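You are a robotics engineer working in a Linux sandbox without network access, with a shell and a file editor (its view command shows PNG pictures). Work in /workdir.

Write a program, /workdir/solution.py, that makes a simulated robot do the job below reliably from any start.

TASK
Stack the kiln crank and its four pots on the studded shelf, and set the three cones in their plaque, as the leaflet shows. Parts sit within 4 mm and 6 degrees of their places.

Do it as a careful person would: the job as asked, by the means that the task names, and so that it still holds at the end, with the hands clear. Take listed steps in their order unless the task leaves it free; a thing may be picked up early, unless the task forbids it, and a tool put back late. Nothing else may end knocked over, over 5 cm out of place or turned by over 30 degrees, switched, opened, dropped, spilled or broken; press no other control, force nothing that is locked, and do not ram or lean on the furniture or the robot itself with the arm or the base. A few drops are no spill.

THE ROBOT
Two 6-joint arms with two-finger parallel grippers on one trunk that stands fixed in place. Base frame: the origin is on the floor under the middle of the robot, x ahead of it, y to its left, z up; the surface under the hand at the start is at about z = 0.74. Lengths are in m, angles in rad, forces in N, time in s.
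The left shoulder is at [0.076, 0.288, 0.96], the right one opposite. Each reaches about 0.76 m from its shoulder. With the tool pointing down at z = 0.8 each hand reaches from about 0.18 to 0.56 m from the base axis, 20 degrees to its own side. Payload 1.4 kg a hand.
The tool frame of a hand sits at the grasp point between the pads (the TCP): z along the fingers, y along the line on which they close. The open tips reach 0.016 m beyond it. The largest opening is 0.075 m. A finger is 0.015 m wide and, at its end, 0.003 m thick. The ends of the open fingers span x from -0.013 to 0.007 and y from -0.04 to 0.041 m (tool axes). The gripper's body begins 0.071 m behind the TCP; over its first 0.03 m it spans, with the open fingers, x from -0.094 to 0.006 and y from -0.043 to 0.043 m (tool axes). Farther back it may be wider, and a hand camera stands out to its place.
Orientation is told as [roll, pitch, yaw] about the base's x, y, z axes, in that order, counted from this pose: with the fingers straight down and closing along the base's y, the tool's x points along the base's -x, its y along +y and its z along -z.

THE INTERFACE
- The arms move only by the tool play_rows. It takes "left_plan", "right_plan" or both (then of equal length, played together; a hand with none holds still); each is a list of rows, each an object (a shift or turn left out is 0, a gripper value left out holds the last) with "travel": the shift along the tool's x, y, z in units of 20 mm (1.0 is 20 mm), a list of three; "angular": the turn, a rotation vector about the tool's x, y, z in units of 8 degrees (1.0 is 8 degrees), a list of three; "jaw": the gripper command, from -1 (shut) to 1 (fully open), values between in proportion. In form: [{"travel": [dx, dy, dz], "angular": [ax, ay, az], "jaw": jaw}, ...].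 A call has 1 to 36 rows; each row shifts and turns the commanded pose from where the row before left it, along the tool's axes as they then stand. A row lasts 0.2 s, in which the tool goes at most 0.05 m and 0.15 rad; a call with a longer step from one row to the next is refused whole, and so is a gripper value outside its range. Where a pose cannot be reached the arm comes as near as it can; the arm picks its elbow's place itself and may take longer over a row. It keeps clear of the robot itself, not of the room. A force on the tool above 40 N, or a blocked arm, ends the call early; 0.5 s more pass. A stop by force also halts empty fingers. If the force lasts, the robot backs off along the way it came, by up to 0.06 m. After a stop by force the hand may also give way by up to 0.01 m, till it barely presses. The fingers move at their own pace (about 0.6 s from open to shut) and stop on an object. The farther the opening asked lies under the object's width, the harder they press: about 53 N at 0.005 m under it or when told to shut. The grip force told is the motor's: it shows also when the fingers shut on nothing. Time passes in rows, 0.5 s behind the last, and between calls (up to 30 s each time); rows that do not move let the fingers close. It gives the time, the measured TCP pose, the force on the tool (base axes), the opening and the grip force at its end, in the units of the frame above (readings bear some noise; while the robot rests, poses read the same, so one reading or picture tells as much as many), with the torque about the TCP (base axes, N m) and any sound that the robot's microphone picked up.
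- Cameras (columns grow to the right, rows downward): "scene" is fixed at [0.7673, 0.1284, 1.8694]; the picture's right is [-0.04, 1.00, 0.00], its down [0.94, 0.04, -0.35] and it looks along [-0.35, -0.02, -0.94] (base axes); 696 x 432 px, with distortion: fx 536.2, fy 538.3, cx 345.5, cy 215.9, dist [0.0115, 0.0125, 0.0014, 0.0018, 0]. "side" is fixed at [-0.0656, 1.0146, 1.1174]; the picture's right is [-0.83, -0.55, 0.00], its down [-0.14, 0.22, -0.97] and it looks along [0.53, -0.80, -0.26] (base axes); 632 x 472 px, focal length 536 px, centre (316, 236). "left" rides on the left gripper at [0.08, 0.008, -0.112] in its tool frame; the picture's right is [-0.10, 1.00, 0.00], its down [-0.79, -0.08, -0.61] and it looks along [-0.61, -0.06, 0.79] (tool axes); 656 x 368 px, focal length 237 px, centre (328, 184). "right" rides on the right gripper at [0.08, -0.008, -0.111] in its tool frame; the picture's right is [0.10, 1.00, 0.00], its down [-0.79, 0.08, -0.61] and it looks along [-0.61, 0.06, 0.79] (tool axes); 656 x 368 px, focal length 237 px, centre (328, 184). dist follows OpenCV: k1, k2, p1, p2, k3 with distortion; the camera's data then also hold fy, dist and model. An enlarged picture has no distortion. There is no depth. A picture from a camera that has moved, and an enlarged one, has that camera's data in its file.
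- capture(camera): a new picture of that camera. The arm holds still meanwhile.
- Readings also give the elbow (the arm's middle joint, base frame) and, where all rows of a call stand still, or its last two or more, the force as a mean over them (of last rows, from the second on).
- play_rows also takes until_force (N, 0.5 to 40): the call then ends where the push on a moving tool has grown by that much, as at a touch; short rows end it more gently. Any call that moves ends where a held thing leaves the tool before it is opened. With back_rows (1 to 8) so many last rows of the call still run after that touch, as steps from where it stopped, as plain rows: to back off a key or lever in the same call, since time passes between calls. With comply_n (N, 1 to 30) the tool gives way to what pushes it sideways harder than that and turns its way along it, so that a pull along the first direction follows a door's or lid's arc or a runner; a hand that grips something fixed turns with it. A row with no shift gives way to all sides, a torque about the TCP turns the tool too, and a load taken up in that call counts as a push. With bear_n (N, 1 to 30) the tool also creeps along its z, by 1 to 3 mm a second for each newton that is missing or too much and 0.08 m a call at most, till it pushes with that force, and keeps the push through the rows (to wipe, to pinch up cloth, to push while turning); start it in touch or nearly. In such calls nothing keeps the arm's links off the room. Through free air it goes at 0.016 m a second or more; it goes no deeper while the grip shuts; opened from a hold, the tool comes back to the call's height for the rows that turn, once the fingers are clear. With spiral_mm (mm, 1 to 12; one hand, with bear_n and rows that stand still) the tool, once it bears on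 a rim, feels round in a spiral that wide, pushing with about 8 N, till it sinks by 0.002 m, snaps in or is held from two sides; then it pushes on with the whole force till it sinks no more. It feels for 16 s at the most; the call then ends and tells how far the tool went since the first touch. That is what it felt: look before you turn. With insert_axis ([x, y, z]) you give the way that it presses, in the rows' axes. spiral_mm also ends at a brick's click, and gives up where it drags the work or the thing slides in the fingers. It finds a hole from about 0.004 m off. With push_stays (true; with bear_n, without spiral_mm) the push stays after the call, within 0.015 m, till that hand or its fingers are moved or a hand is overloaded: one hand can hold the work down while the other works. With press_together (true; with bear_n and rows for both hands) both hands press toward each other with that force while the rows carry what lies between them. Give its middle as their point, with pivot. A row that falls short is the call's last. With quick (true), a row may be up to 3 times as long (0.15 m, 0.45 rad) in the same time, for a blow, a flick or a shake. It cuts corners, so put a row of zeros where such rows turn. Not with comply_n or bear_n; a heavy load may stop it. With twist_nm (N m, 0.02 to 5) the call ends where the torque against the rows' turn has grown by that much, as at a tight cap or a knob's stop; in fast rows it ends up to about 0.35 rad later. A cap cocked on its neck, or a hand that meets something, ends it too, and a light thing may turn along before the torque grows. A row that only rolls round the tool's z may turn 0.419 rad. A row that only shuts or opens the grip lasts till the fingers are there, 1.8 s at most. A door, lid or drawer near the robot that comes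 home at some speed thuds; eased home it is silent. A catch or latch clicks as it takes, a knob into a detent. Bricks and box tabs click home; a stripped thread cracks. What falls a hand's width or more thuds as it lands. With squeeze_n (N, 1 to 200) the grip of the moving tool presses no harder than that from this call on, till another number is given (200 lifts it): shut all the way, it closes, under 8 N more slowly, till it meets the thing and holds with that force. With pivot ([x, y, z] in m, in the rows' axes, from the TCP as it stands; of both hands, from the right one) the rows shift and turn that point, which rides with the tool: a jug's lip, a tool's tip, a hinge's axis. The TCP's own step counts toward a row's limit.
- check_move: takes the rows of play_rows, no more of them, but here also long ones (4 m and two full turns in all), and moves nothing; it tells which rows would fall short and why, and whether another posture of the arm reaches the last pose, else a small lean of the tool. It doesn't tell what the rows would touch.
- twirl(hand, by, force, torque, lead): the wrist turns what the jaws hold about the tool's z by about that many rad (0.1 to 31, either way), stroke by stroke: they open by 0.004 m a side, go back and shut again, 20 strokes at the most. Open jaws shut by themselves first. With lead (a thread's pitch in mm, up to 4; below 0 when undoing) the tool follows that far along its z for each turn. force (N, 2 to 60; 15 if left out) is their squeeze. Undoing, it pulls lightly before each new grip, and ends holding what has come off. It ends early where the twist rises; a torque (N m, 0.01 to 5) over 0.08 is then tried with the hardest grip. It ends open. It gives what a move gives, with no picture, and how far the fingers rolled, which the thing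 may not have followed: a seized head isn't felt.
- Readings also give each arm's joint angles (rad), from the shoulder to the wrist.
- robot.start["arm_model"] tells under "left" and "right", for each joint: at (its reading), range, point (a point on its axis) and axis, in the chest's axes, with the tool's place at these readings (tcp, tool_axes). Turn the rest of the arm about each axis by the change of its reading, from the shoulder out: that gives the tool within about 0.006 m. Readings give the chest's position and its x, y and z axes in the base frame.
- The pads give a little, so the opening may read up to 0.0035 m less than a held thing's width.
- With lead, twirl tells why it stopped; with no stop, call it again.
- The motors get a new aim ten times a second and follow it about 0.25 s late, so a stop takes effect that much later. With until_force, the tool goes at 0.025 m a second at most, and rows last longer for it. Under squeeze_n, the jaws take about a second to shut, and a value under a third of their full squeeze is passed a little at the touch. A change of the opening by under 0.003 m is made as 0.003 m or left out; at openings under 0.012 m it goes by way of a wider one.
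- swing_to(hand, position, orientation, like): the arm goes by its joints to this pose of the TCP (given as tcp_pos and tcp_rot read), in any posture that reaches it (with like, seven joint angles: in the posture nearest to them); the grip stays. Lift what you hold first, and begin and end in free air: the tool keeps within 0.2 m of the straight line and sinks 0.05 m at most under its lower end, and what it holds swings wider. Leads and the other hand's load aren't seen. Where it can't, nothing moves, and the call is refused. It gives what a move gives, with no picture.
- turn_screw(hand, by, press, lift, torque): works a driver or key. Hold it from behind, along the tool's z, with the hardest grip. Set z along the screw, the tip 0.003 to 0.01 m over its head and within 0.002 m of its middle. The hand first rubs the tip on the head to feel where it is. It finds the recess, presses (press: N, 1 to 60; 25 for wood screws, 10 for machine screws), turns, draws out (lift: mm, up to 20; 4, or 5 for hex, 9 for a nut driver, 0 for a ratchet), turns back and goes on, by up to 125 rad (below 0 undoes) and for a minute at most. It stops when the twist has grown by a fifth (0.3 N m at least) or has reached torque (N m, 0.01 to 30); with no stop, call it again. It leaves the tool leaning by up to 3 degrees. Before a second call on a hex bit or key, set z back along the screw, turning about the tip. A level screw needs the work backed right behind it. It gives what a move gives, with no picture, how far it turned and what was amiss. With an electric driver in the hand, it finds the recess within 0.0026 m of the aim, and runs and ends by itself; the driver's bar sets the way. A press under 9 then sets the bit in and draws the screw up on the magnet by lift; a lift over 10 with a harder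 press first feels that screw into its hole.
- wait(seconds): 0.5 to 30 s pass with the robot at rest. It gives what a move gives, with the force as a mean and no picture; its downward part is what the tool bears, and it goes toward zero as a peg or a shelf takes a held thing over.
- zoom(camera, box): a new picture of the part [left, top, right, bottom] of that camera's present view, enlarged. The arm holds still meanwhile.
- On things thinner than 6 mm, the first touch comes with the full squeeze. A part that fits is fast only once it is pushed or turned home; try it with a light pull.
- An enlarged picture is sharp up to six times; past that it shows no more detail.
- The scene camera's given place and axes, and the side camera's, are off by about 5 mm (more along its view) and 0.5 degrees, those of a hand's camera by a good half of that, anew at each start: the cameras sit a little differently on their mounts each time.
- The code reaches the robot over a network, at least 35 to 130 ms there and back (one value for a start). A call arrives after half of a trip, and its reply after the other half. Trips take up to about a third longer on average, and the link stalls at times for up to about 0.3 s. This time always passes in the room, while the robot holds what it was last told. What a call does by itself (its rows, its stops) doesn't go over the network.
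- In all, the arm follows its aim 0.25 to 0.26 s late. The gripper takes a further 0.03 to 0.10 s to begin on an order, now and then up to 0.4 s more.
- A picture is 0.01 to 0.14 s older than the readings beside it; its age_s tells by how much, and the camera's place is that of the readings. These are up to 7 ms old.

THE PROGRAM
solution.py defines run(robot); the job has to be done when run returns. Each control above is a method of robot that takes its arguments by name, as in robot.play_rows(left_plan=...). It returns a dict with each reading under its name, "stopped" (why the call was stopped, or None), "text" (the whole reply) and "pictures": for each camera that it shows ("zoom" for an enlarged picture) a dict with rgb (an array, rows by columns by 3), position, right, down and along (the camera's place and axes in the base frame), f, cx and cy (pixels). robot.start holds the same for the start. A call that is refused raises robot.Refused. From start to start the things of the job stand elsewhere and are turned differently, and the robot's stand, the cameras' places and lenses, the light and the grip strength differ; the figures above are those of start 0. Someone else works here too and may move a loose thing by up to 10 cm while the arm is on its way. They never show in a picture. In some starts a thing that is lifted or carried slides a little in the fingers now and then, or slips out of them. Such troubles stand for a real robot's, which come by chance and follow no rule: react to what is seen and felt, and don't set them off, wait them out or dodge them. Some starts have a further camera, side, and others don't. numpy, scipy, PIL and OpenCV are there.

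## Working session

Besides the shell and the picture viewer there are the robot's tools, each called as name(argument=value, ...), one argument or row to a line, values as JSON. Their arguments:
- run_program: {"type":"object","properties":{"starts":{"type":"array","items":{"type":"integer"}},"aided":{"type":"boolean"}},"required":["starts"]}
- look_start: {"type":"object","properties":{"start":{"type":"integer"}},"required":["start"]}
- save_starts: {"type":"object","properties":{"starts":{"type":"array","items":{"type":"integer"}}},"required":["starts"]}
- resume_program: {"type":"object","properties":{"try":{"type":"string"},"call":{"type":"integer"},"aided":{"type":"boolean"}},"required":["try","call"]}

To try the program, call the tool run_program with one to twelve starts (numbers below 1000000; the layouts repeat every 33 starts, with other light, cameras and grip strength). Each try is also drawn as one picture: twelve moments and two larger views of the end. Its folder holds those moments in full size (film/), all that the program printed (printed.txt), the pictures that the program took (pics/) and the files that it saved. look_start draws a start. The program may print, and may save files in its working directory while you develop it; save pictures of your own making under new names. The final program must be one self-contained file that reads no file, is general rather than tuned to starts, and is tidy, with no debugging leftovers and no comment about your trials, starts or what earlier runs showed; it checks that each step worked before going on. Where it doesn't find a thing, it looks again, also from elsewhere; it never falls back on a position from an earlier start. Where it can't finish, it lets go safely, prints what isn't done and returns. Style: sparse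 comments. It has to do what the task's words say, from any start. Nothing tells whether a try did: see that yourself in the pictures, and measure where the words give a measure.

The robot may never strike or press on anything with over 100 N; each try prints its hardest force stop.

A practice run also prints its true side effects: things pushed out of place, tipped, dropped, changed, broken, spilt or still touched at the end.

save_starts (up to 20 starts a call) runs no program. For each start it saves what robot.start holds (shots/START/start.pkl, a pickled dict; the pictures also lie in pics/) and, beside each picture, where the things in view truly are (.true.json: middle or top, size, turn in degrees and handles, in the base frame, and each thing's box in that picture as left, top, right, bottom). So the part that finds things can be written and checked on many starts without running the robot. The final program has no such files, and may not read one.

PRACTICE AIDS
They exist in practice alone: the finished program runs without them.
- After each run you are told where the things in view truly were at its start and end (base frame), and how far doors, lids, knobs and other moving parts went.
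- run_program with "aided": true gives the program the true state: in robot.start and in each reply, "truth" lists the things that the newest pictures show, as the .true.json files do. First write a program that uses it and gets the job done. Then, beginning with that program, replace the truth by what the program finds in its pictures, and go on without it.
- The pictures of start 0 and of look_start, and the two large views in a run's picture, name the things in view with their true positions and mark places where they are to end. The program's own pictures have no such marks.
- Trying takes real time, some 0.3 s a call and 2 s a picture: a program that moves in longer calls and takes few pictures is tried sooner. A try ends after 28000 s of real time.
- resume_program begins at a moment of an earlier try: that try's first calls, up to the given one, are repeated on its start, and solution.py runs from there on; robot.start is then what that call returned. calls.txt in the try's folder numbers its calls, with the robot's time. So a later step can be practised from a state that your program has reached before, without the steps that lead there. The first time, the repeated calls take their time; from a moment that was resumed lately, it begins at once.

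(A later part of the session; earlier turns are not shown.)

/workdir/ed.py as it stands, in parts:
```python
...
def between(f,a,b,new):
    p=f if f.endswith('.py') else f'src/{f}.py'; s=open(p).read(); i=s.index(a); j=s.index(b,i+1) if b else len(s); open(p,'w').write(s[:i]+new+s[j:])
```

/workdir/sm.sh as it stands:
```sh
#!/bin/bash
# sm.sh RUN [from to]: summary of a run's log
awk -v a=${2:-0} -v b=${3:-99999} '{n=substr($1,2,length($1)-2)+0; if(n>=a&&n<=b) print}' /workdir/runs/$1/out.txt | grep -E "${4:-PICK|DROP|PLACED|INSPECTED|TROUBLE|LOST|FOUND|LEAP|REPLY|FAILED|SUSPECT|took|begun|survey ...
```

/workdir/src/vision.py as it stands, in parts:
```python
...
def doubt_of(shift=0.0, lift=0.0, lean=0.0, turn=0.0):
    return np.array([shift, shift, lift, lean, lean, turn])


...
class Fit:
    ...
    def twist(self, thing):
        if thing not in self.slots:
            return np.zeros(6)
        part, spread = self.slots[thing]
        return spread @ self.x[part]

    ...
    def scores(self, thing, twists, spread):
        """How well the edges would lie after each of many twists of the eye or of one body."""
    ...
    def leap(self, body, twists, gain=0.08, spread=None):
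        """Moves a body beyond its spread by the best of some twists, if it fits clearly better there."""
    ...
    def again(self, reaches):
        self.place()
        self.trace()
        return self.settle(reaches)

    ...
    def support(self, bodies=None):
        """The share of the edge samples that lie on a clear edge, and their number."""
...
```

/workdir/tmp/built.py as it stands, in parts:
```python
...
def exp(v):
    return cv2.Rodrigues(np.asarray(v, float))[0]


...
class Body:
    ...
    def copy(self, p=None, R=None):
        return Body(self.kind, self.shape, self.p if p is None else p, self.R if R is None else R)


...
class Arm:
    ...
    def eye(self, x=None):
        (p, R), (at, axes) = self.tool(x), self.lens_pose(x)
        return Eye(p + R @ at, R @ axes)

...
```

View /workdir/tmp/a.png

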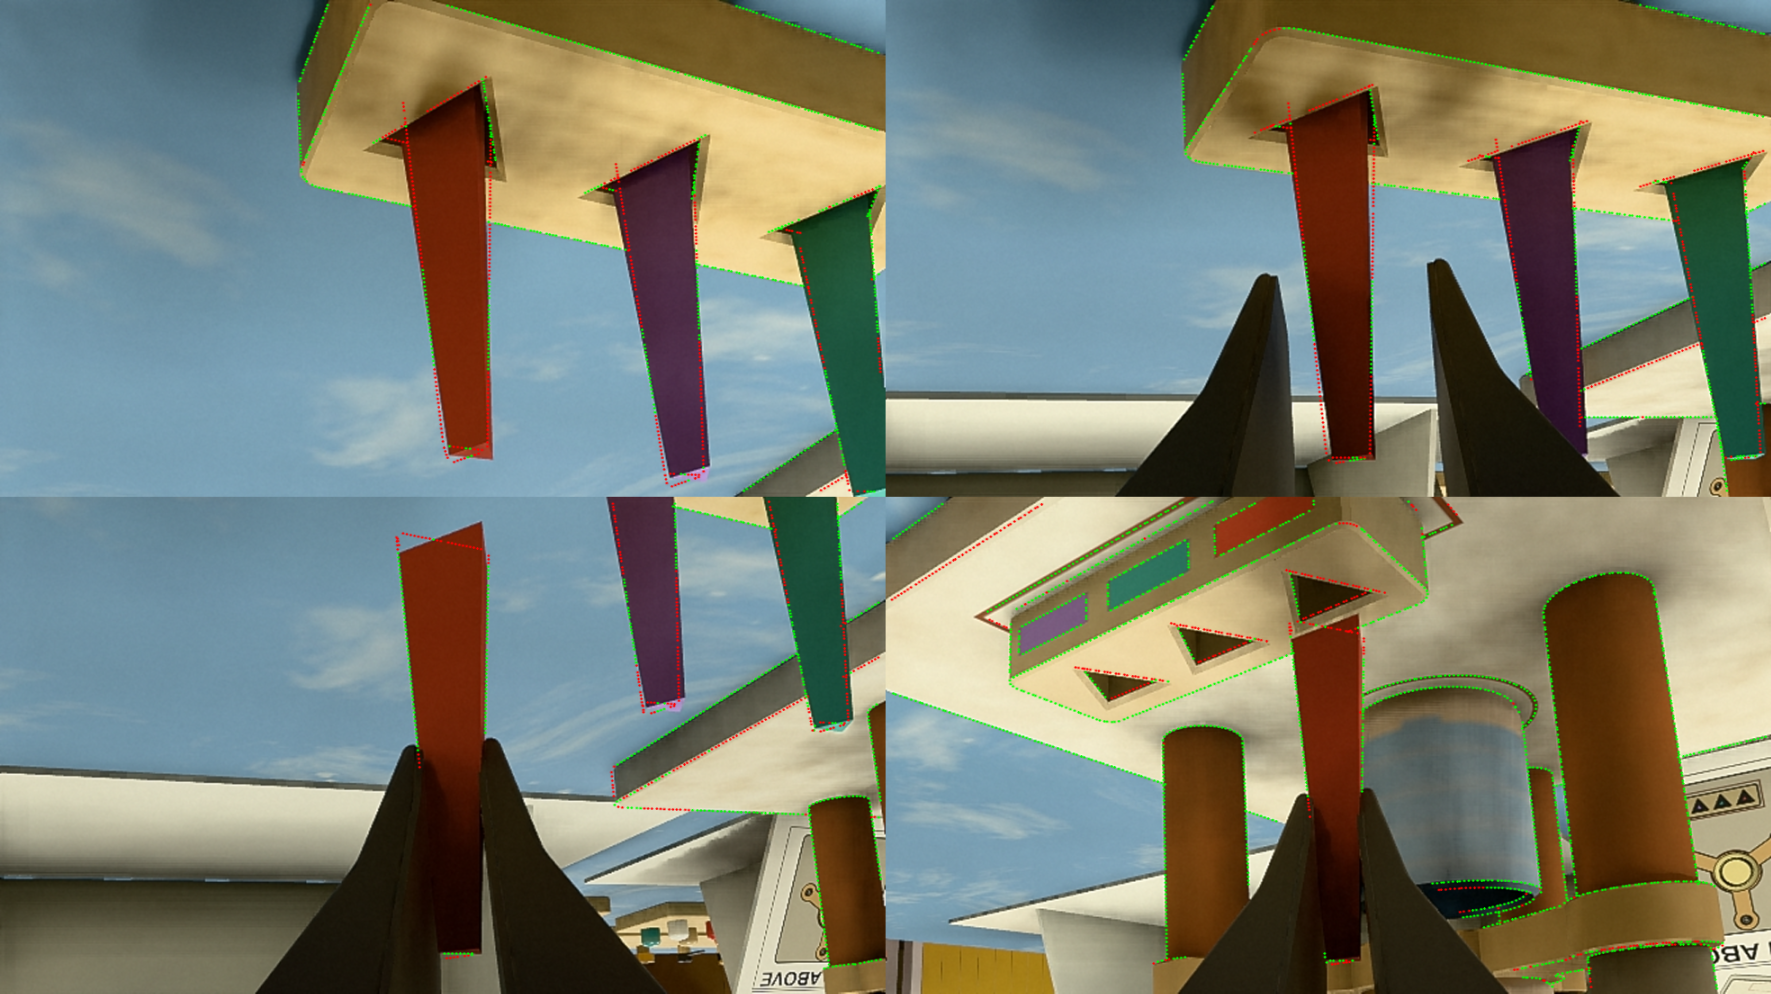

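```bash
cd /workdir && for r in runs/0{18,19,20,21,22,23,24}_start*; do [ -f $r/out.txt ] || continue; echo -n "${r#runs/}: "; grep -E "PLACED (red|teal|purple|plaque)|LEAP (rack|red|teal|purple).* -?1[78][0-9]\.[0-9]?\]|TROUBLE.*(red|teal|purple|plaque)" $r/out.txt | sed -E 's/  */ /g; s/\[ /[/g; s/PLACED ([a-z]+) .*vs shelf \[([^ ]+) ([^ ]+) .*yaw ([^ ]+).*/\1(\2,\3)/; s/LEAP ([a-z]+).*/FLIP-\1/; s/TROUBLE the //; s/^\[[0-9]+\] //' | tr '\n' ';' | cut -c1-330; echo; done; cat src/find.py
```

```text
018_start10: FLIP-rack;FLIP-rack;plaque(3.5,-102.);plaque(-0.,-102.9);red(-27.4,-102.3);teal(1.,-102.2);purple(30.1,-102.2);

018_start13: FLIP-rack;FLIP-rack;

018_start19: right arm was stopped: stopped in row 12 (right hand): the held thing left the tool; the commanded pose is now the measured one;plaque(1.4,-102.4);FLIP-rack;red(-26.5,-100.6);FLIP-rack;teal(2.,-101.);purple(30.,-101.7);

018_start4: plaque(-0.3,-102.2);red(-28.6,-100.3);teal(-0.3,-101.5);purple(27.7,-101.4);

018_start6: plaque(-153.2,405.);plaque(0.9,-102.3);red(-27.5,-100.7);teal does not go home;teal(2.2,-100.9);purple(34.5,-103.5);

018_start7: left arm was stopped: stopped in row 6 (left hand): the held thing left the tool; the commanded pose is now the measured one;plaque(-0.5,-103.2);red(-30.,-101.4);teal(-0.1,-101.6);purple(27.7,-101.6);

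018_start8: FLIP-rack;left arm was stopped: stopped in row 17 (left hand): the held thing left the tool; the commanded pose is now the measured one;FLIP-rack;plaque(302.5,-93.8);plaque(-0.6,-101.);red(-28.6,-99.9);teal(0.3,-100.7);purple(28.1,-100.9);

018_start9: plaque(-252.8,-170.5);plaque(0.4,-102.2);red(-27.7,-101.6);teal(0.6,-101.);purple(28.9,-103.);

020_start4: 
021_start4: 
022_start4: 
023_start13: FLIP-rack;FLIP-rack;plaque(0.6,-102.2);red(-27.9,-101.3);teal(0.9,-101.);purple(29.1,-101.8);

023_start4: plaque(0.4,-101.6);red(-27.7,-100.);teal(0.8,-100.1);purple(29.,-100.8);

024_start11: plaque(-235.5,-171.8);plaque(-0.9,-102.9);red(-29.6,-101.5);teal(-0.7,-101.2);purple(27.5,-102.);

024_start12: plaque(0.9,-101.7);red(-27.2,-100.1);teal(0.4,-101.2);purple(29.2,-101.6);

024_start14: FLIP-rack;FLIP-rack;red is not where it was;FLIP-rack;red is not where it was;red is not where it was;plaque(1.1,-101.9);red does not go home;red does not go home;red has slid in the fingers;red(313.7,-139.4);red has shifted;FLIP-red;red has shifted;red(-26.9,-97.2);teal has shifted;teal does not go home;teal does not go home;TR

024_start15: plaque(-316.,-189.1);plaque(-0.,-101.5);red(-28.6,-99.6);teal(0.,-99.6);purple(28.5,-100.6);

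024_start16: 
024_start17: plaque(-184.1,-119.);plaque(-0.3,-102.2);red(-28.5,-100.4);teal(0.1,-100.9);purple has shifted;purple has shifted;purple(28.4,-101.4);

024_start18: plaque(-0.2,-102.1);red(-28.8,-99.4);teal(-0.1,-99.9);purple(28.1,-100.1);

024_start20: left arm was stopped: stopped in row 4 (left hand): the held thing left the tool; the commanded pose is now the measured one;plaque(128.3,-192.2);plaque(-0.2,-101.9);red(-27.5,-102.1);teal(0.5,-101.7);purple(29.1,-101.4);

024_start21: plaque(0.2,-100.9);red(-27.7,-101.2);teal(0.6,-100.3);purple(28.8,-100.3);

024_start22: FLIP-rack;FLIP-rack;plaque(0.3,-102.7);red(-27.8,-101.);teal(0.7,-100.2);purple(29.6,-100.6);

from vision import *

# Log red/green, log blue/green and log green, all against the table's: middles and spreads.
TINTS = {
    'shelf': ((0.28, -0.26, 0.25), (0.06, 0.07, 0.3)),
    'setter': ((0.41, -0.49, 0.1), (0.06, 0.09, 0.35)),
    'plaque': ((0.33, -0.38, 0.1), (0.06, 0.08, 0.35)),
    'rack': ((0.35, -0.43, 0.15), (0.06, 0.09, 0.35)),
    'blue': ((0.135, -0.09, 0.1), (0.045, 0.06, 0.3)),
    'green': ((0.16, -0.32, -0.12), (0.045, 0.08, 0.45)),
    'pink': ((0.37, -0.19, -0.08), (0.07, 0.05, 0.45)),
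    'yellow': ((0.29, -0.42, 0.08), (0.055, 0.11, 0.42)),
    'short': ((0.3, -0.33, -0.65), (0.07, 0.11, 0.55)),
    'tall': ((0.74, -0.87, -0.8), (0.13, 0.3, 0.55)),
    'red': ((1.15, -0.65, -1.1), (0.3, 0.25, 0.7)),
    'teal': ((-0.55, -0.3, -0.7), (0.35, 0.2, 0.7)),
    'purple': ((0.7, 0.25, -1.1), (0.3, 0.25, 0.7)),
}
COUNTS = {'shelf': 1, 'setter': 3, 'rack': 1, 'plaque': 1, 'pink': 1, 'green': 1, 'yellow': 1, 'blue': 1, 'tall': 3,
          'short': 6}
BENCH = np.array([0.42, 1.08])
FALLEN = 0.4
POTS, PILLARS, CONES = ('blue', 'pink', 'green', 'yellow'), ('tall', 'short'), ('red', 'teal', 'purple')
PERIODS = {'shelf': 2 * math.pi, 'rack': 2 * math.pi, 'plaque': 2 * math.pi, 'setter': 2 * math.pi / 3,
           **dict.fromkeys(CONES, 2 * math.pi / 3)}
PROBES = {
    'shelf': lifted(np.vstack([[0, 0], oblong(0.09, 0.103, (0, -0.022)), polygon(0.09, 8, 0, (0, -0.022))]), 0.016),
    'setter': lifted(np.vstack([[0, 0]] + [polygon(r, 3, THIRDS[0]) for r in (0.04, 0.058, 0.083)]
                               + [polygon(0.022, 3, -THIRDS[0])]), PLATE),
    'plaque': lifted(np.vstack([oblong(0.014, 0.009), oblong(0.04, 0.01)]), 0.0159),
    'rack': lifted(np.vstack([oblong(0.018, 0.015), oblong(0.05, 0.015), oblong(0.05, 0.005)]), 0.0158),
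    'blue': np.vstack([lifted(polygon(0.0248, 7, 100 * z), z) for z in (0.056, 0.052)]),
    **dict.fromkeys(('pink', 'green'), np.vstack([lifted(polygon(0.0258, 7, 75 * z), z) for z in (0.024, 0.018)])),
    'yellow': lifted(polygon(0.025, 12), 0.032),
    'tall': np.vstack([lifted(polygon(0.008, 3, 20 * z), z) for z in (0.008, 0.035, 0.066)] + [[0, 0, 0.085]]),
    'short': np.vstack([lifted(polygon(0.008, 3, 30 * z), z) for z in (0.008, 0.022, 0.036)] + [[0, 0, 0.055]]),
    **dict.fromkeys(CONES, np.outer([0.02, 0.028, 0.036, 0.044, 0.052], UP)),
}


def likeness(view, kind, pts):
    """How much the picture has the colour of this kind at these points."""
    uv = view.project(pts)
    tint = lookup(view.tint(), uv)
    far = sum(((tint[..., k] - middle) / spread) ** 2 for k, (middle, spread) in enumerate(zip(*TINTS[kind])))
    return np.exp(-0.35 * far) * view.inside(uv, 0)


def spots_in(area, step):
    xs, ys = (np.arange(a, b, step) for a, b in area)
    return np.stack(np.meshgrid(xs, ys, indexing='ij'), -1).reshape(-1, 2)


def find_corner(view):
    """The table's near right corner, from where its blue begins and ends."""
    step = 0.002
    xs, ys = np.arange(0.05, 0.8, step), np.arange(-0.7, 1.0, step)
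    uv = view.project(np.stack(np.broadcast_arrays(xs[:, None], ys[None], TABLE), -1))
    tint = lookup(view.tint(), uv)
    top = np.where(view.inside(uv, 0), np.clip((tint[..., 1] - tint[..., 0] + 0.3) / 0.15, 0, 1), np.nan)

    def rises(field):
        change = np.nan_to_num(field[8:] - field[:-8]).mean(1)
        return np.convolve(change, np.hanning(9), 'same')

    near = xs[4 + rises(top[xs < 0.5][:, (ys > -0.3) & (ys < 0.7)]).argmax()]
    across, width = rises(top[(xs > near) & (xs < near + BENCH[0])].T), round(BENCH[1] / step)
    return np.array([near, ys[4 + (across[:-width] - across[width:]).argmax()]])


def proposals(view, kind, area, rest, count):
    """The likeliest places and turns by colour alone; rest is the part's pose on a level at the origin."""
    period = PERIODS.get(kind, 0) if rest.R[2, 2] > 0.9 else 2 * math.pi
    probes, size = rest.at(PROBES[kind]), SHAPES[kind].radius
    step = 0.0025 if size < 0.04 else 0.005
    spots = lifted(spots_in(area, step), 0.0)
    if period:
        hub = probes.mean(0) * UP + lifted(polygon(0.012, 4), 0.0) * (size > 0.04)
        spots = spots[likeness(view, kind, spots[:, None] + hub).max(1) > 0.2]
    yaws = np.arange(0, period, 0.13) if period else [0.0]
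    scores = np.array([likeness(view, kind, spots[:, None] + probes @ rz(a).T).mean(1) for a in yaws])
    best, turn, found = scores.max(0), scores.argmax(0), []
    while len(found) < count and len(best) and best.max() > 0.25:
        k = best.argmax()
        found.append(rest.copy(spots[k] + rz(yaws[turn[k]]) @ rest.p, rz(yaws[turn[k]]) @ rest.R))
        best[np.linalg.norm(spots - spots[k], axis=1) < max(0.6 * size, 0.012)] = 0
    return found


def standing_doubt(body, shift, turn):
    """The doubt of a body that rests on a level; an upright round one has no turn."""
    return doubt_of(shift, turn=turn * (body.kind in PERIODS or FALLEN < body.lean < 2.7))


def judge(view, body, others, span=0.008, swing=0.12):
    """Fits a body that rests on a level to one view; returns how well its edges and colour agree."""
    pixel = np.linalg.norm(body.p - view.eye.p) / view.f
    view = view.around(body.at(body.shape.corners), 12 + 1.5 * span / pixel)
    if view is None:
        return 0.0
    doubt = standing_doubt(body, 0.01, 0.05 + swing)
    fit = Fit([view], [body], {body: spread_of(doubt)}, spread_of(doubt_of()), others, gap=max(2.0, 0.002 / pixel, 0.04 * body.shape.radius / pixel))
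    if not fit.traces:
        return 0.0
    step = max(0.0015, pixel)
    turn = (swing, min(0.12, step / body.shape.radius)) if doubt[5] else 0
    fit.sweep(body, grid((span, step), (span, step), 0, 0, 0, turn), min(step / pixel, 6))
    share, count = fit.settle((5, 3, 2)).support()
    tint = np.sort(likeness(view, body.kind, body.at(PROBES[body.kind])))
    return share * count / (count + 4) * min(1.0, 0.3 + 1.4 * tint[len(tint) // 4:].mean())


def clashes(body, others):
    """Whether a body would stand in another."""
    def enters(one, other):
        pts = other.local(one.at(np.vstack([PROBES[one.kind]] + [0.005 * UP] * (one.kind in POTS))))
        return min(s.depth(pts).min() for s in other.shape.solids) < -0.002

    return any(enters(body, b) or enters(b, body) or math.dist(body.p, b.p) < 0.005 for b in others if b.kind in PROBES)


def search(view, kind, area, others, count=1, rest=None):
    """Sightings of a kind in an area, best first, as (score, body)."""
    rest = rest or Body(kind, SHAPES[kind], TABLE * UP)
    found = []
    for body in proposals(view, kind, area, rest, 2 * count + 4):
        if clashes(body, others):
            continue
        options = [body]
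        if kind in ('shelf', 'rack', 'plaque') or rest.R[2, 2] < 0.9:
            middle = body.at((0, -0.0222 * (kind == 'shelf'), body.shape.height / 2))
            for a in (1, 2, 3) if kind == 'shelf' else (2,):
                turn = rz(a * math.pi / 2)
                options.append(body.copy(middle + turn @ (body.p - middle), turn @ body.R))
        span = 0.018 if kind == 'shelf' else 0.008
        found.append(max(((judge(view, b, others, span), b) for b in options), key=lambda f: f[0]))
    kept = []
    for score, body in sorted(found, key=lambda f: -f[0]):
        if not clashes(body, others + [b for _, b in kept]):
            kept.append((score, body))
    return kept
```

```bash
cd /workdir && grep -n "PICK teal" runs/018_start6/out.txt | head; n=$(grep "PICK teal" runs/018_start6/out.txt | head -1 | sed 's/^\[\([0-9]*\)\].*/\1/'); ./sm.sh 018_start6 $n 2000 "." | cut -c1-140 | head -130
```

```text
499:[629] PICK teal left [410.9 -57.8 745.1] -> [583.8   5.  761.1] tilt 35 pt [ 0.  -1.5 42. ] cost 0.2+4.9
[629] look r [0. -0.3 0.1 0.5 -0.7 -0.6] 0.85/2617 red [0.4 0.2 0. 0. 0. 14.8] 0.97/229 9s
[629] PLACED red [-1. -1. 0.] vs shelf [-27.5 -100.7 21.1] yaw 1.0 t=1226
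[629] PICK teal left [410.9 -57.8 745.1] -> [583.8 5. 761.1] tilt 35 pt [0. -1.5 42. ] cost 0.2+4.9
[636] look l [0.5 -0.3 -0.2 1. -0.3 0.1] 0.90/1060 teal [0.2 -0.6 0. 0. 0. 23.3] 0.92/219 4s
[637] shift miss [1.1 0.2 0.4] [3.7 -0.7 1.3] F [2.2 -0.4 -0.1]
[637] settle [1.1 0.2 0.4] in 0
[638] shift miss [1.9 -1.3 1.4] [-6.7 -9.7 -0.4] F [-1. 1.5 1.5]
[640] look l [0. -0.7 0.1 0.4 -0.3 -0.6] 0.88/996 teal [-0.2 -0.1 0. 0. 0. -2.9] 0.88/230 5s
[641] shift miss [1.3 -0.6 0.7] [-5.6 -7.4 -3.5] F [1.3 -1. -0.6]
[642] shift miss [0.4 1.3 0.6] [1.1 2.1 1.3] F [-2.2 2.2 0.3]
[643] shift miss [-0.2 1.1 -0.4] [1.2 3.6 3.5] F [1.1 -0.9 -0.8]
[643] settle [-0.2 1.1 -0.4] in 3
[644] grip 7.7 32.2
[645] shift miss [-0. 0.4 -0.1] [-1.4 1.8 4. ] F [-1.2 1. -1.4]
[647] look l [0.5 0.1 0.1 0.2 -0.5 -0.1] 0.92/684 teal [0.1 -0.1 0.1 0.8 -1.3 -0.7] 0.94/176 4s
[650] look l [-0.2 0.1 -0.7 -0.8 -2.6 0.4] 0.85/2499 teal [0.1 0.3 0.1 9.4 1.1 -4.1] 0.95/124 6s
[651] shift miss [0.3 0.7 -0.4] [4.5 2.2 1.1] F [7. -4.7 -0.9]
[653] look l [0.1 1.2 -0.5 0.6 3.6 0.9] 0.76/2324 teal [0.2 0.3 0.1 9.2 0.6 -1.5] 0.90/86 6s
[654] shift miss [0.3 -2.1 3.6] [-0.1 -2.8 -2.7] F [2.7 -0.8 -0.5]
[655] shift miss [-1. -1.9 -0.5] [1.8 0.6 -4.5] F [-1.1 0.6 0.7]
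[656] shift miss [-0.9 0.1 -2.8] [-4.6 4.1 -1.1] F [-1. 0.5 -0.6]
[657] shift miss [1. 0.3 0.2] [-1.2 -4.1 2.5] F [-1.4 0. 0. ]
[658] shift miss [0.5 0.5 0.8] [-0.3 -1.8 3.2] F [0.8 -1.3 -1.6]
[659] shift miss [-0.4 0.8 -1.8] [1.3 1. 3.3] F [0.4 -1.3 0.4]
[659] settle [-0.5 0.8 -1.8] in 6
[660] shift miss [-1.1 0.6 -2. ] [4. 7.4 1.4] F [0.9 -1.4 2.3]
[661] shift miss [-0.8 0.5 -3.9] [3.2 6. 1.3] F [-1.8 1.4 -0.2]
[662] shift miss [-1.1 -0.5 1.5] [1. 5.1 1.2] F [-2.3 0.4 -0.6]
[664] look l [-0.3 -0.6 0.3 -0.7 -3. -1.1] 0.85/2392 teal [0.3 0.4 0.1 12.1 0.4 -3.5] 0.90/125 4s
[665] shift miss [-0. 1.3 -5.3] [2.7 4.4 2.9] F [-1.6 0.8 0.7]
[665] settle [-0.2 1.4 -5.3] in 1
[666] shift miss [-1.3 1.3 -3.3] [4.9 10.7 1.1] F [2. -0.7 1.4]
[667] shift miss [-1.8 1.4 -5.7] [6.2 12.1 -4.4] F [3.5 -2.8 1.4]
[668] shift miss [0. 0.2 -0.8] [-0.2 0.5 -5.7] F [-2.4 2. -0.2]
[670] look l [-0.4 -0.3 0. -0.3 -1.3 -0.5] 0.86/2411 teal [0.3 0.4 0.1 11.9 0.8 -4.4] 0.92/120 4s
[671] shift miss [0.5 -0.5 -0.2] [-1. -1.6 -5. ] F [1.1 -0.8 -0.7]
[672] shift miss [0.3 1. 1.2] [4.8 -0.9 3.7] F [3.7 -2.3 0.7]
[673] shift miss [0.1 0.4 -1.1] [-1.2 -0.3 3.3] F [-5.8 3.3 -0.1]
[673] settle [0.1 0.4 -1.1] in 3
[674] shift miss [-1. -0.1 -3.7] [-2.2 6.7 1.6] F [1.5 -1.9 1.3]
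[675] shift miss [0.4 -1.4 3.5] [-4.8 -9.1 3.1] F [-0.2 1.3 -0.6]
[677] look l [-0. 0.1 -0.1 -0.3 -0.9 -0.4] 0.89/2116 teal [0.1 0.4 0.1 12.6 1. -3.8] 0.91/86 5s
[678] shift miss [0.6 -2.2 -0.8] [-2.5 -0.5 -2.7] F [-2.1 1.2 0.4]
[679] shift miss [-2.5 -0.2 -2.6] [2.9 7.5 -4.5] F [5.3 -3.6 0.5]
[680] shift miss [1.1 -0.7 3.9] [-2.7 -1.3 1.2] F [2. -1. -1.]
[681] shift miss [0.1 0.8 -0.7] [1.1 -0.3 1.7] F [-5.6 3.7 0.1]
[682] shift miss [-0.1 1. -0.2] [3.3 0.7 2.8] F [0.4 -0.6 -0.6]
[683] shift miss [0.6 -1.5 -0.6] [-7.2 0.5 -4.4] F [-2.3 2.2 0.1]
[683] settle [0.6 -1.9 -0.6] in 6
[684] shift miss [-1.4 1.1 -3.6] [3.1 5.8 -0.1] F [-1. 0.1 1.2]
[685] shift miss [0.2 -0.9 3.1] [-2.4 -3.5 0.1] F [1.3 0.1 -1.7]
[687] look l [0.1 0.2 -0.2 -0.6 -1.6 0.9] 0.86/2132 teal [0.2 0.5 0.1 13.3 1. -4. ] 0.92/77 5s
[688] shift miss [0.1 -0.1 0.2] [0.2 0.9 -0.2] F [0.7 -0.7 0.6]
[688] settle [0. -0.1 0.2] in 1
[689] shift miss [-1.8 0.7 -3.7] [5.4 10.2 -0.8] F [-6.4 3.6 1.4]
[690] shift miss [-1.3 1.6 -4.2] [5.9 9.5 -1.7] F [-2.2 1.1 -0.5]
[692] look l [-0.1 -0.4 -0.1 -0.4 -0.3 -0.4] 0.85/2340 teal [0.1 0.5 0.1 14.6 1.3 -2.6] 0.91/86 7s
[693] shift miss [-0.1 0.2 2.3] [1.5 2.2 -0. ] F [-4.7 2.9 0.1]
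[694] shift miss [-0.5 0.5 -3.5] [0.7 0.8 -0.2] F [-6.5 3.5 0.2]
[695] shift miss [0.4 -0.2 -0. ] [-1.6 -2. -0.3] F [-0.1 -0.8 -0.1]
[695] settle [0.5 -0.3 -0. ] in 3
[696] shift miss [-1.4 0.9 -4.1] [6. 10.3 -1.1] F [2.4 -0.9 2.1]
[696] TROUBLE the teal does not go home
[698] shift miss [0.4 0.3 0.2] [0.4 1.3 2.2] F [-5.5 5.1 -1. ]
[701] look l [0.3 0.3 0.7 -0.8 -1.4 -0. ] 0.87/2353 teal [0.2 0.5 0.1 15.2 0.9 -5.6] 0.95/119 5s
[702] shift miss [-2.8 -2.5 -3.8] [0.5 9.5 -4.8] F [5.8 -3.7 -0.4]
[704] look l [-0.7 -0.5 -0.9 1.1 3.9 -0.2] 0.81/2240 teal [0.2 0.5 0.1 15.3 1. -4.2] 0.92/85 7s
[705] shift miss [0. -0.4 -0.3] [-3. 3.9 -1.1] F [-0.3 1.1 -0.5]
[705] settle [-0.1 -0.5 -0.3] in 1
[706] shift miss [-0.3 0.4 -2.5] [0.1 1.2 0.6] F [0.7 -0.3 -0.1]
[707] shift miss [-0.5 0.4 -3.9] [-0.5 0.5 0.5] F [0.6 -1.7 2.2]
[708] shift miss [-0.3 -1.7 0.6] [-2.7 -5.5 0.6] F [5.8 -5.3 -0.9]
[710] look l [-0.5 -0.3 -0.2 -0.6 -2.1 -0. ] 0.86/2212 teal [0.1 0.5 0.1 15.5 1.1 -4. ] 0.93/80 7s
[711] shift miss [-1. -0.1 -1.6] [0.8 3.1 3.1] F [0.1 0.1 -0.5]
[712] shift miss [0.8 -0.6 2.3] [-0.4 -3.8 -4.8] F [4. -2.6 0. ]
[713] shift miss [-1.8 1. -4. ] [4. 7.3 0.1] F [2.3 -1.1 -0.2]
[714] shift miss [0.7 -0.7 2.4] [-2.3 -3.1 -1.7] F [-5.5 4.6 1.1]
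[715] shift miss [-0.1 0.2 -1.8] [-0.4 0.6 -0.6] F [-2.2 2.1 -1.9]
[716] shift miss [-0.4 0.3 0.3] [0.3 2.5 -0.4] F [0.9 -1. -0.8]
[716] settle [-0.6 0.3 0.3] in 6
[717] shift miss [-0.5 0.4 -1.2] [1.2 2.4 -0.5] F [1.4 0.2 0.7]
[718] shift miss [-0.3 0.1 0.2] [-0.5 0.5 -1. ] F [0.4 -0.6 -0.3]
[719] shift miss [-0.3 0.2 0. ] [-0.4 0.7 -1.1] F [0.8 0.1 1. ]
[719] release at [584.4 5.2 761.1] force [0.8 0.1 1. ]
[721] shift miss [0. 0.1 0.4] [2. 3.9 1. ] F [6.7 -4.1 -0.2]
[723] look l [0.2 0.4 -0.4 -0.1 -0.4 0.1] 0.85/2359 teal [1.2 0.1 0. 0. 0. -2. ] 0.89/156 8s
[723] PLACED teal [1.7 0.5 0. ] vs shelf [2.2 -100.9 21.1] yaw 0.2 t=1469
[723] PICK purple left [415.7 -93.7 745.1] -> [613.9 6.9 761.1] tilt 59 pt [0. -1.5 42. ] cost 0.7+7.4
[728] look l [-0.2 0.3 0.2 0.4 0.4 -0.3] 0.96/629 purple [0. -0.3 0. 0. 0. 15.2] 0.97/238 3s
[729] shift miss [-0.6 -0.9 1. ] [-2.9 0.1 -0.1] F [-1.5 1.3 1.7]
[729] settle [-0.6 -0.9 1. ] in 0
[730] shift miss [0.3 -0.1 0.3] [-2.9 -1.2 1.1] F [0. 0.5 0.5]
[732] look l [0.2 -0.6 0.6 1.8 0.4 -0.1] 0.76/818 purple [0. 0.3 0. 0. 0. -12.6] 0.99/235 5s
[733] shift miss [-0.2 2.2 -1.5] [8.6 4.5 5.5] F [-0.1 0.1 -0.1]
[734] shift miss [1.1 -1.5 2. ] [-4.1 -4.3 -2.2] F [0. -1.5 -1.6]
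[735] shift miss [-1.6 1.4 -2.4] [3.5 2.8 0.2] F [1.6 -1.9 -2.9]
[736] shift miss [0.8 -0.7 0.5] [2.1 -0.6 -0.7] F [0.2 0.7 -0.8]
[736] settle [0.8 -0.7 0.5] in 4
[737] grip 8.1 26.1
[738] shift miss [0.5 -0.2 0.9] [-5.3 -5.8 0.1] F [2.3 -1.8 -1.9]
[740] look l [0.2 0.3 -0.4 0.6 0. 0.4] 0.98/330 purple [0.6 -0.4 0.5 -0.5 -16.7 0. ] 0.98/181 3s
[743] look l [0.2 -0.3 0.2 -2. -0.2 -0.5] 0.85/1959 purple [-0.9 0.6 0.2 17.1 -0. -0.7] 0.90/77 5s
[744] shift miss [-0.4 0.5 -1.8] [6.3 6. -2.4] F [-1.3 0.9 0. ]
[746] look l [0.1 0. 0.2 -0.2 0.3 0.3] 0.84/1874 purple [-1. 0.6 0.2 16.3 0.1 -0. ] 0.96/78 5s
[747] shift miss [0.9 -0.8 0.7] [-3.4 -3.9 -2.8] F [-1.4 1.2 1.5]
[748] shift miss [-1.1 1.4 -2.6] [1.5 4.7 4.2] F [-1.2 1.4 -1. ]
[749] shift miss [0.2 -0. 0.2] [-2. -0.7 3.3] F [0.1 -0.4 0. ]
[749] settle [0.3 -0.1 0.2] in 3
[750] shift miss [-1.5 -0. -3.4] [0.9 9.6 -3.2] F [0.2 0.4 0.3]
[751] shift miss [-2. 0.7 -4.7] [3.8 12.4 -0.8] F [-1. 0.7 -0.1]
[752] shift miss [0.3 -0.8 2.3] [0.5 -3.4 -0.2] F [1. -0.8 -0.8]
[754] look l [0. 0.5 -0.7 2. 1.2 1.5] 0.65/1813 purple [-0.9 0.5 0.2 16.1 -0.3 -0.8] 0.92/83 5s
[755] shift miss [-2. 0.8 -4.6] [4.9 11.8 -2.3] F [-0.9 1. 0.5]
[755] settle [-2.5 1. -4.7] in 1
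[756] shift miss [-0.3 -0. -2.3] [1.4 5. -0.1] F [-1.8 0.6 1.8]
[757] shift miss [-1.9 0.7 -3.8] [2.9 9.1 -1.6] F [-1.5 1.9 0.6]
[758] shift miss [0.8 -0.4 3. ] [-2.7 -2. -2.4] F [0.4 0.6 -2. ]
[760] look l [-0.1 -0.3 0. -1.4 -0.9 -1. ] 0.82/1827 purple [-0.9 0.6 0.2 17.1 -0.3 0.6] 0.93/78 4s
[761] shift miss [-2.7 1.1 -5.7] [8. 13.4 -1. ] F [-1.8 0.9 0.4]
[761] settle [-3.3 1.4 -5.7] in 1
[762] shift miss [-1. 0.2 -3.3] [4.3 5.2 -0.8] F [-2.8 0.5 1.7]
[763] shift miss [-2.3 0.8 -5.4] [5.1 11.5 -0.9] F [-0.4 1.6 0.6]
[764] shift miss [0.1 -0.2 1.5] [-1.9 -2.1 0.7] F [4.3 -2.4 -1.9]
[766] look l [0.1 0.4 -0.4 -0.5 0.8 0.4] 0.86/1806 purple [-0.8 0.6 0.2 16.8 -0.4 -0.6] 0.93/77 4s
[767] shift miss [-1.5 -0.1 -3.4] [5.5 7.2 -1.3] F [0. 0. 1.3]
[767] settle [-1.8 0.1 -3.4] in 1
[768] shift miss [-0.3 0.4 -2.4] [1.6 2.3 -1.4] F [-2.7 2.1 1. ]
[769] shift miss [-1. 0.5 -4.4] [3.8 6.6 -1.2] F [3.1 -2.5 -0.2]
[770] shift miss [0.2 -2. 2.5] [-1.5 -1.4 -1.8] F [0.6 0. -1.5]
[772] look l [-0. 0.2 -0.1 0.1 0.4 -0.2] 0.85/1806 purple [-0.8 0.6 0.2 17. -0.6 -1.4] 0.95/82 5s
```

```bash
cd /workdir && cp -r src bak/ctx10a && python - <<'E'
from ed import *
between('src/vision.py','    def leap(self','    def again(','''    def leap(self, body, twists, gain=0.08, spread=None, along=()):
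        """Tries the best of some twists beyond a body's spread; other bodies may go along with it."""
        d = twists[self.scores(body, twists, 2).argmax()]
        if spread is None and np.abs(d / doubt_of(0.002, 0.002, 0.07, 0.07)).max() < 1:
            return False
        swing = exp(d[3:]) - np.eye(3)
        return self.attempt({b: np.r_[d[:3] + swing @ (b.p - body.p), d[3:]] for b in (body, *along)}, gain, spread)

    def attempt(self, twists, gain, spread=None):
        """Moves some bodies, each by its twist, if they fit clearly better then."""
        former, (before, samples) = (self.x.copy(), dict(self.home), dict(self.slots)), self.support(twists)
        for body, d in twists.items():
            (p, R), (part, own), made = self.home[body], self.slots[body], self.twist(body)
            self.home[body] = p + made[:3] + d[:3], exp(d[3:]) @ exp(made[3:]) @ R
            self.x[part], self.slots[body] = 0, (part, own if spread is None else spread)
        share, count = self.again((5, 3, 2)).support(twists)
        if share >= max(before + gain, 0.5) and count >= 20 and share * count > 0.9 * before * samples:
            return True
        self.x, self.home, self.slots = former
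        self.again((3, 2))
        return False

''')
E
cat ed.py; sed -n '/def leap/,/def without/p' src/vision.py | tail -12; grep -n "SOCKET\|FLIPS" src/*.py | cut -c1-150
```

```text
def sub(f,a,b,n=1):
    p=f if f.endswith('.py') else f'src/{f}.py'; s=open(p).read(); assert s.count(a)>=1,(f,a); open(p,'w').write(s.replace(a,b) if n==0 else s.replace(a,b,n))
def between(f,a,b,new):
    p=f if f.endswith('.py') else f'src/{f}.py'; s=open(p).read(); i=s.index(a); j=s.index(b,i+1) if b else len(s); open(p,'w').write(s[:i]+new+s[j:])
        if share >= max(before + gain, 0.5) and count >= 20 and share * count > 0.9 * before * samples:
            return True
        self.x, self.home, self.slots = former
        self.again((3, 2))
        return False

    def again(self, reaches):
        self.place()
        self.trace()
        return self.settle(reaches)

    def without(self, bodies):
src/job.py:4:GUIDES = {'tall': 0.0082, 'short': 0.0084, 'setter': PEG, **dict.fromkeys(CONES, 0.0159 - SOCKET)}
src/job.py:43:            for kind, at in zip(CONES, SOCKETS['plaque']):
src/sight.py:10:LOST, SOCKET = 0.015, 0.0051
src/sight.py:11:SOCKETS = {'rack': [(x, 0.002, SOCKET) for x in (-0.036, 0, 0.036)], 'plaque': [(x, 0.002, SOCKET) for x in (-0.028, 0, 0.028)]}
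src/sight.py:12:FLIPS = {'rack': (0, 0, 0), 'plaque': (0, 0, 0), **dict.fromkeys(CONES, (0, -0.004, 0))}
src/sight.py:120:        self.suspects.update(b for b in bodies if b.kind in SOCKETS or not self.room.over(b, self.carried()))
src/sight.py:123:        cones = [b for b in self.room.over(body, self.carried()) if b.kind in CONES and body.kind in SOCKETS]
src/sight.py:188:            free = [p for p in holder.at(SOCKETS['rack']) if all(np.linalg.norm(p - b.p) > 0.015 for b in room.all(*CONES))]
src/sight.py:238:        if body.kind in FLIPS and body.lean < 0.1 and body.p[2] < TABLE + 0.01 and (wanted or body.kind == 'rack' and count > 60):
src/sight.py:239:            fit.leap(body, np.r_[body.R @ FLIPS[body.kind], math.pi * UP][None], 0.05)
src/sight.py:287:        for holder in self.room.all(*SOCKETS):
src/sight.py:288:            for cone, at in product(cones, holder.at(SOCKETS[holder.kind])):
```

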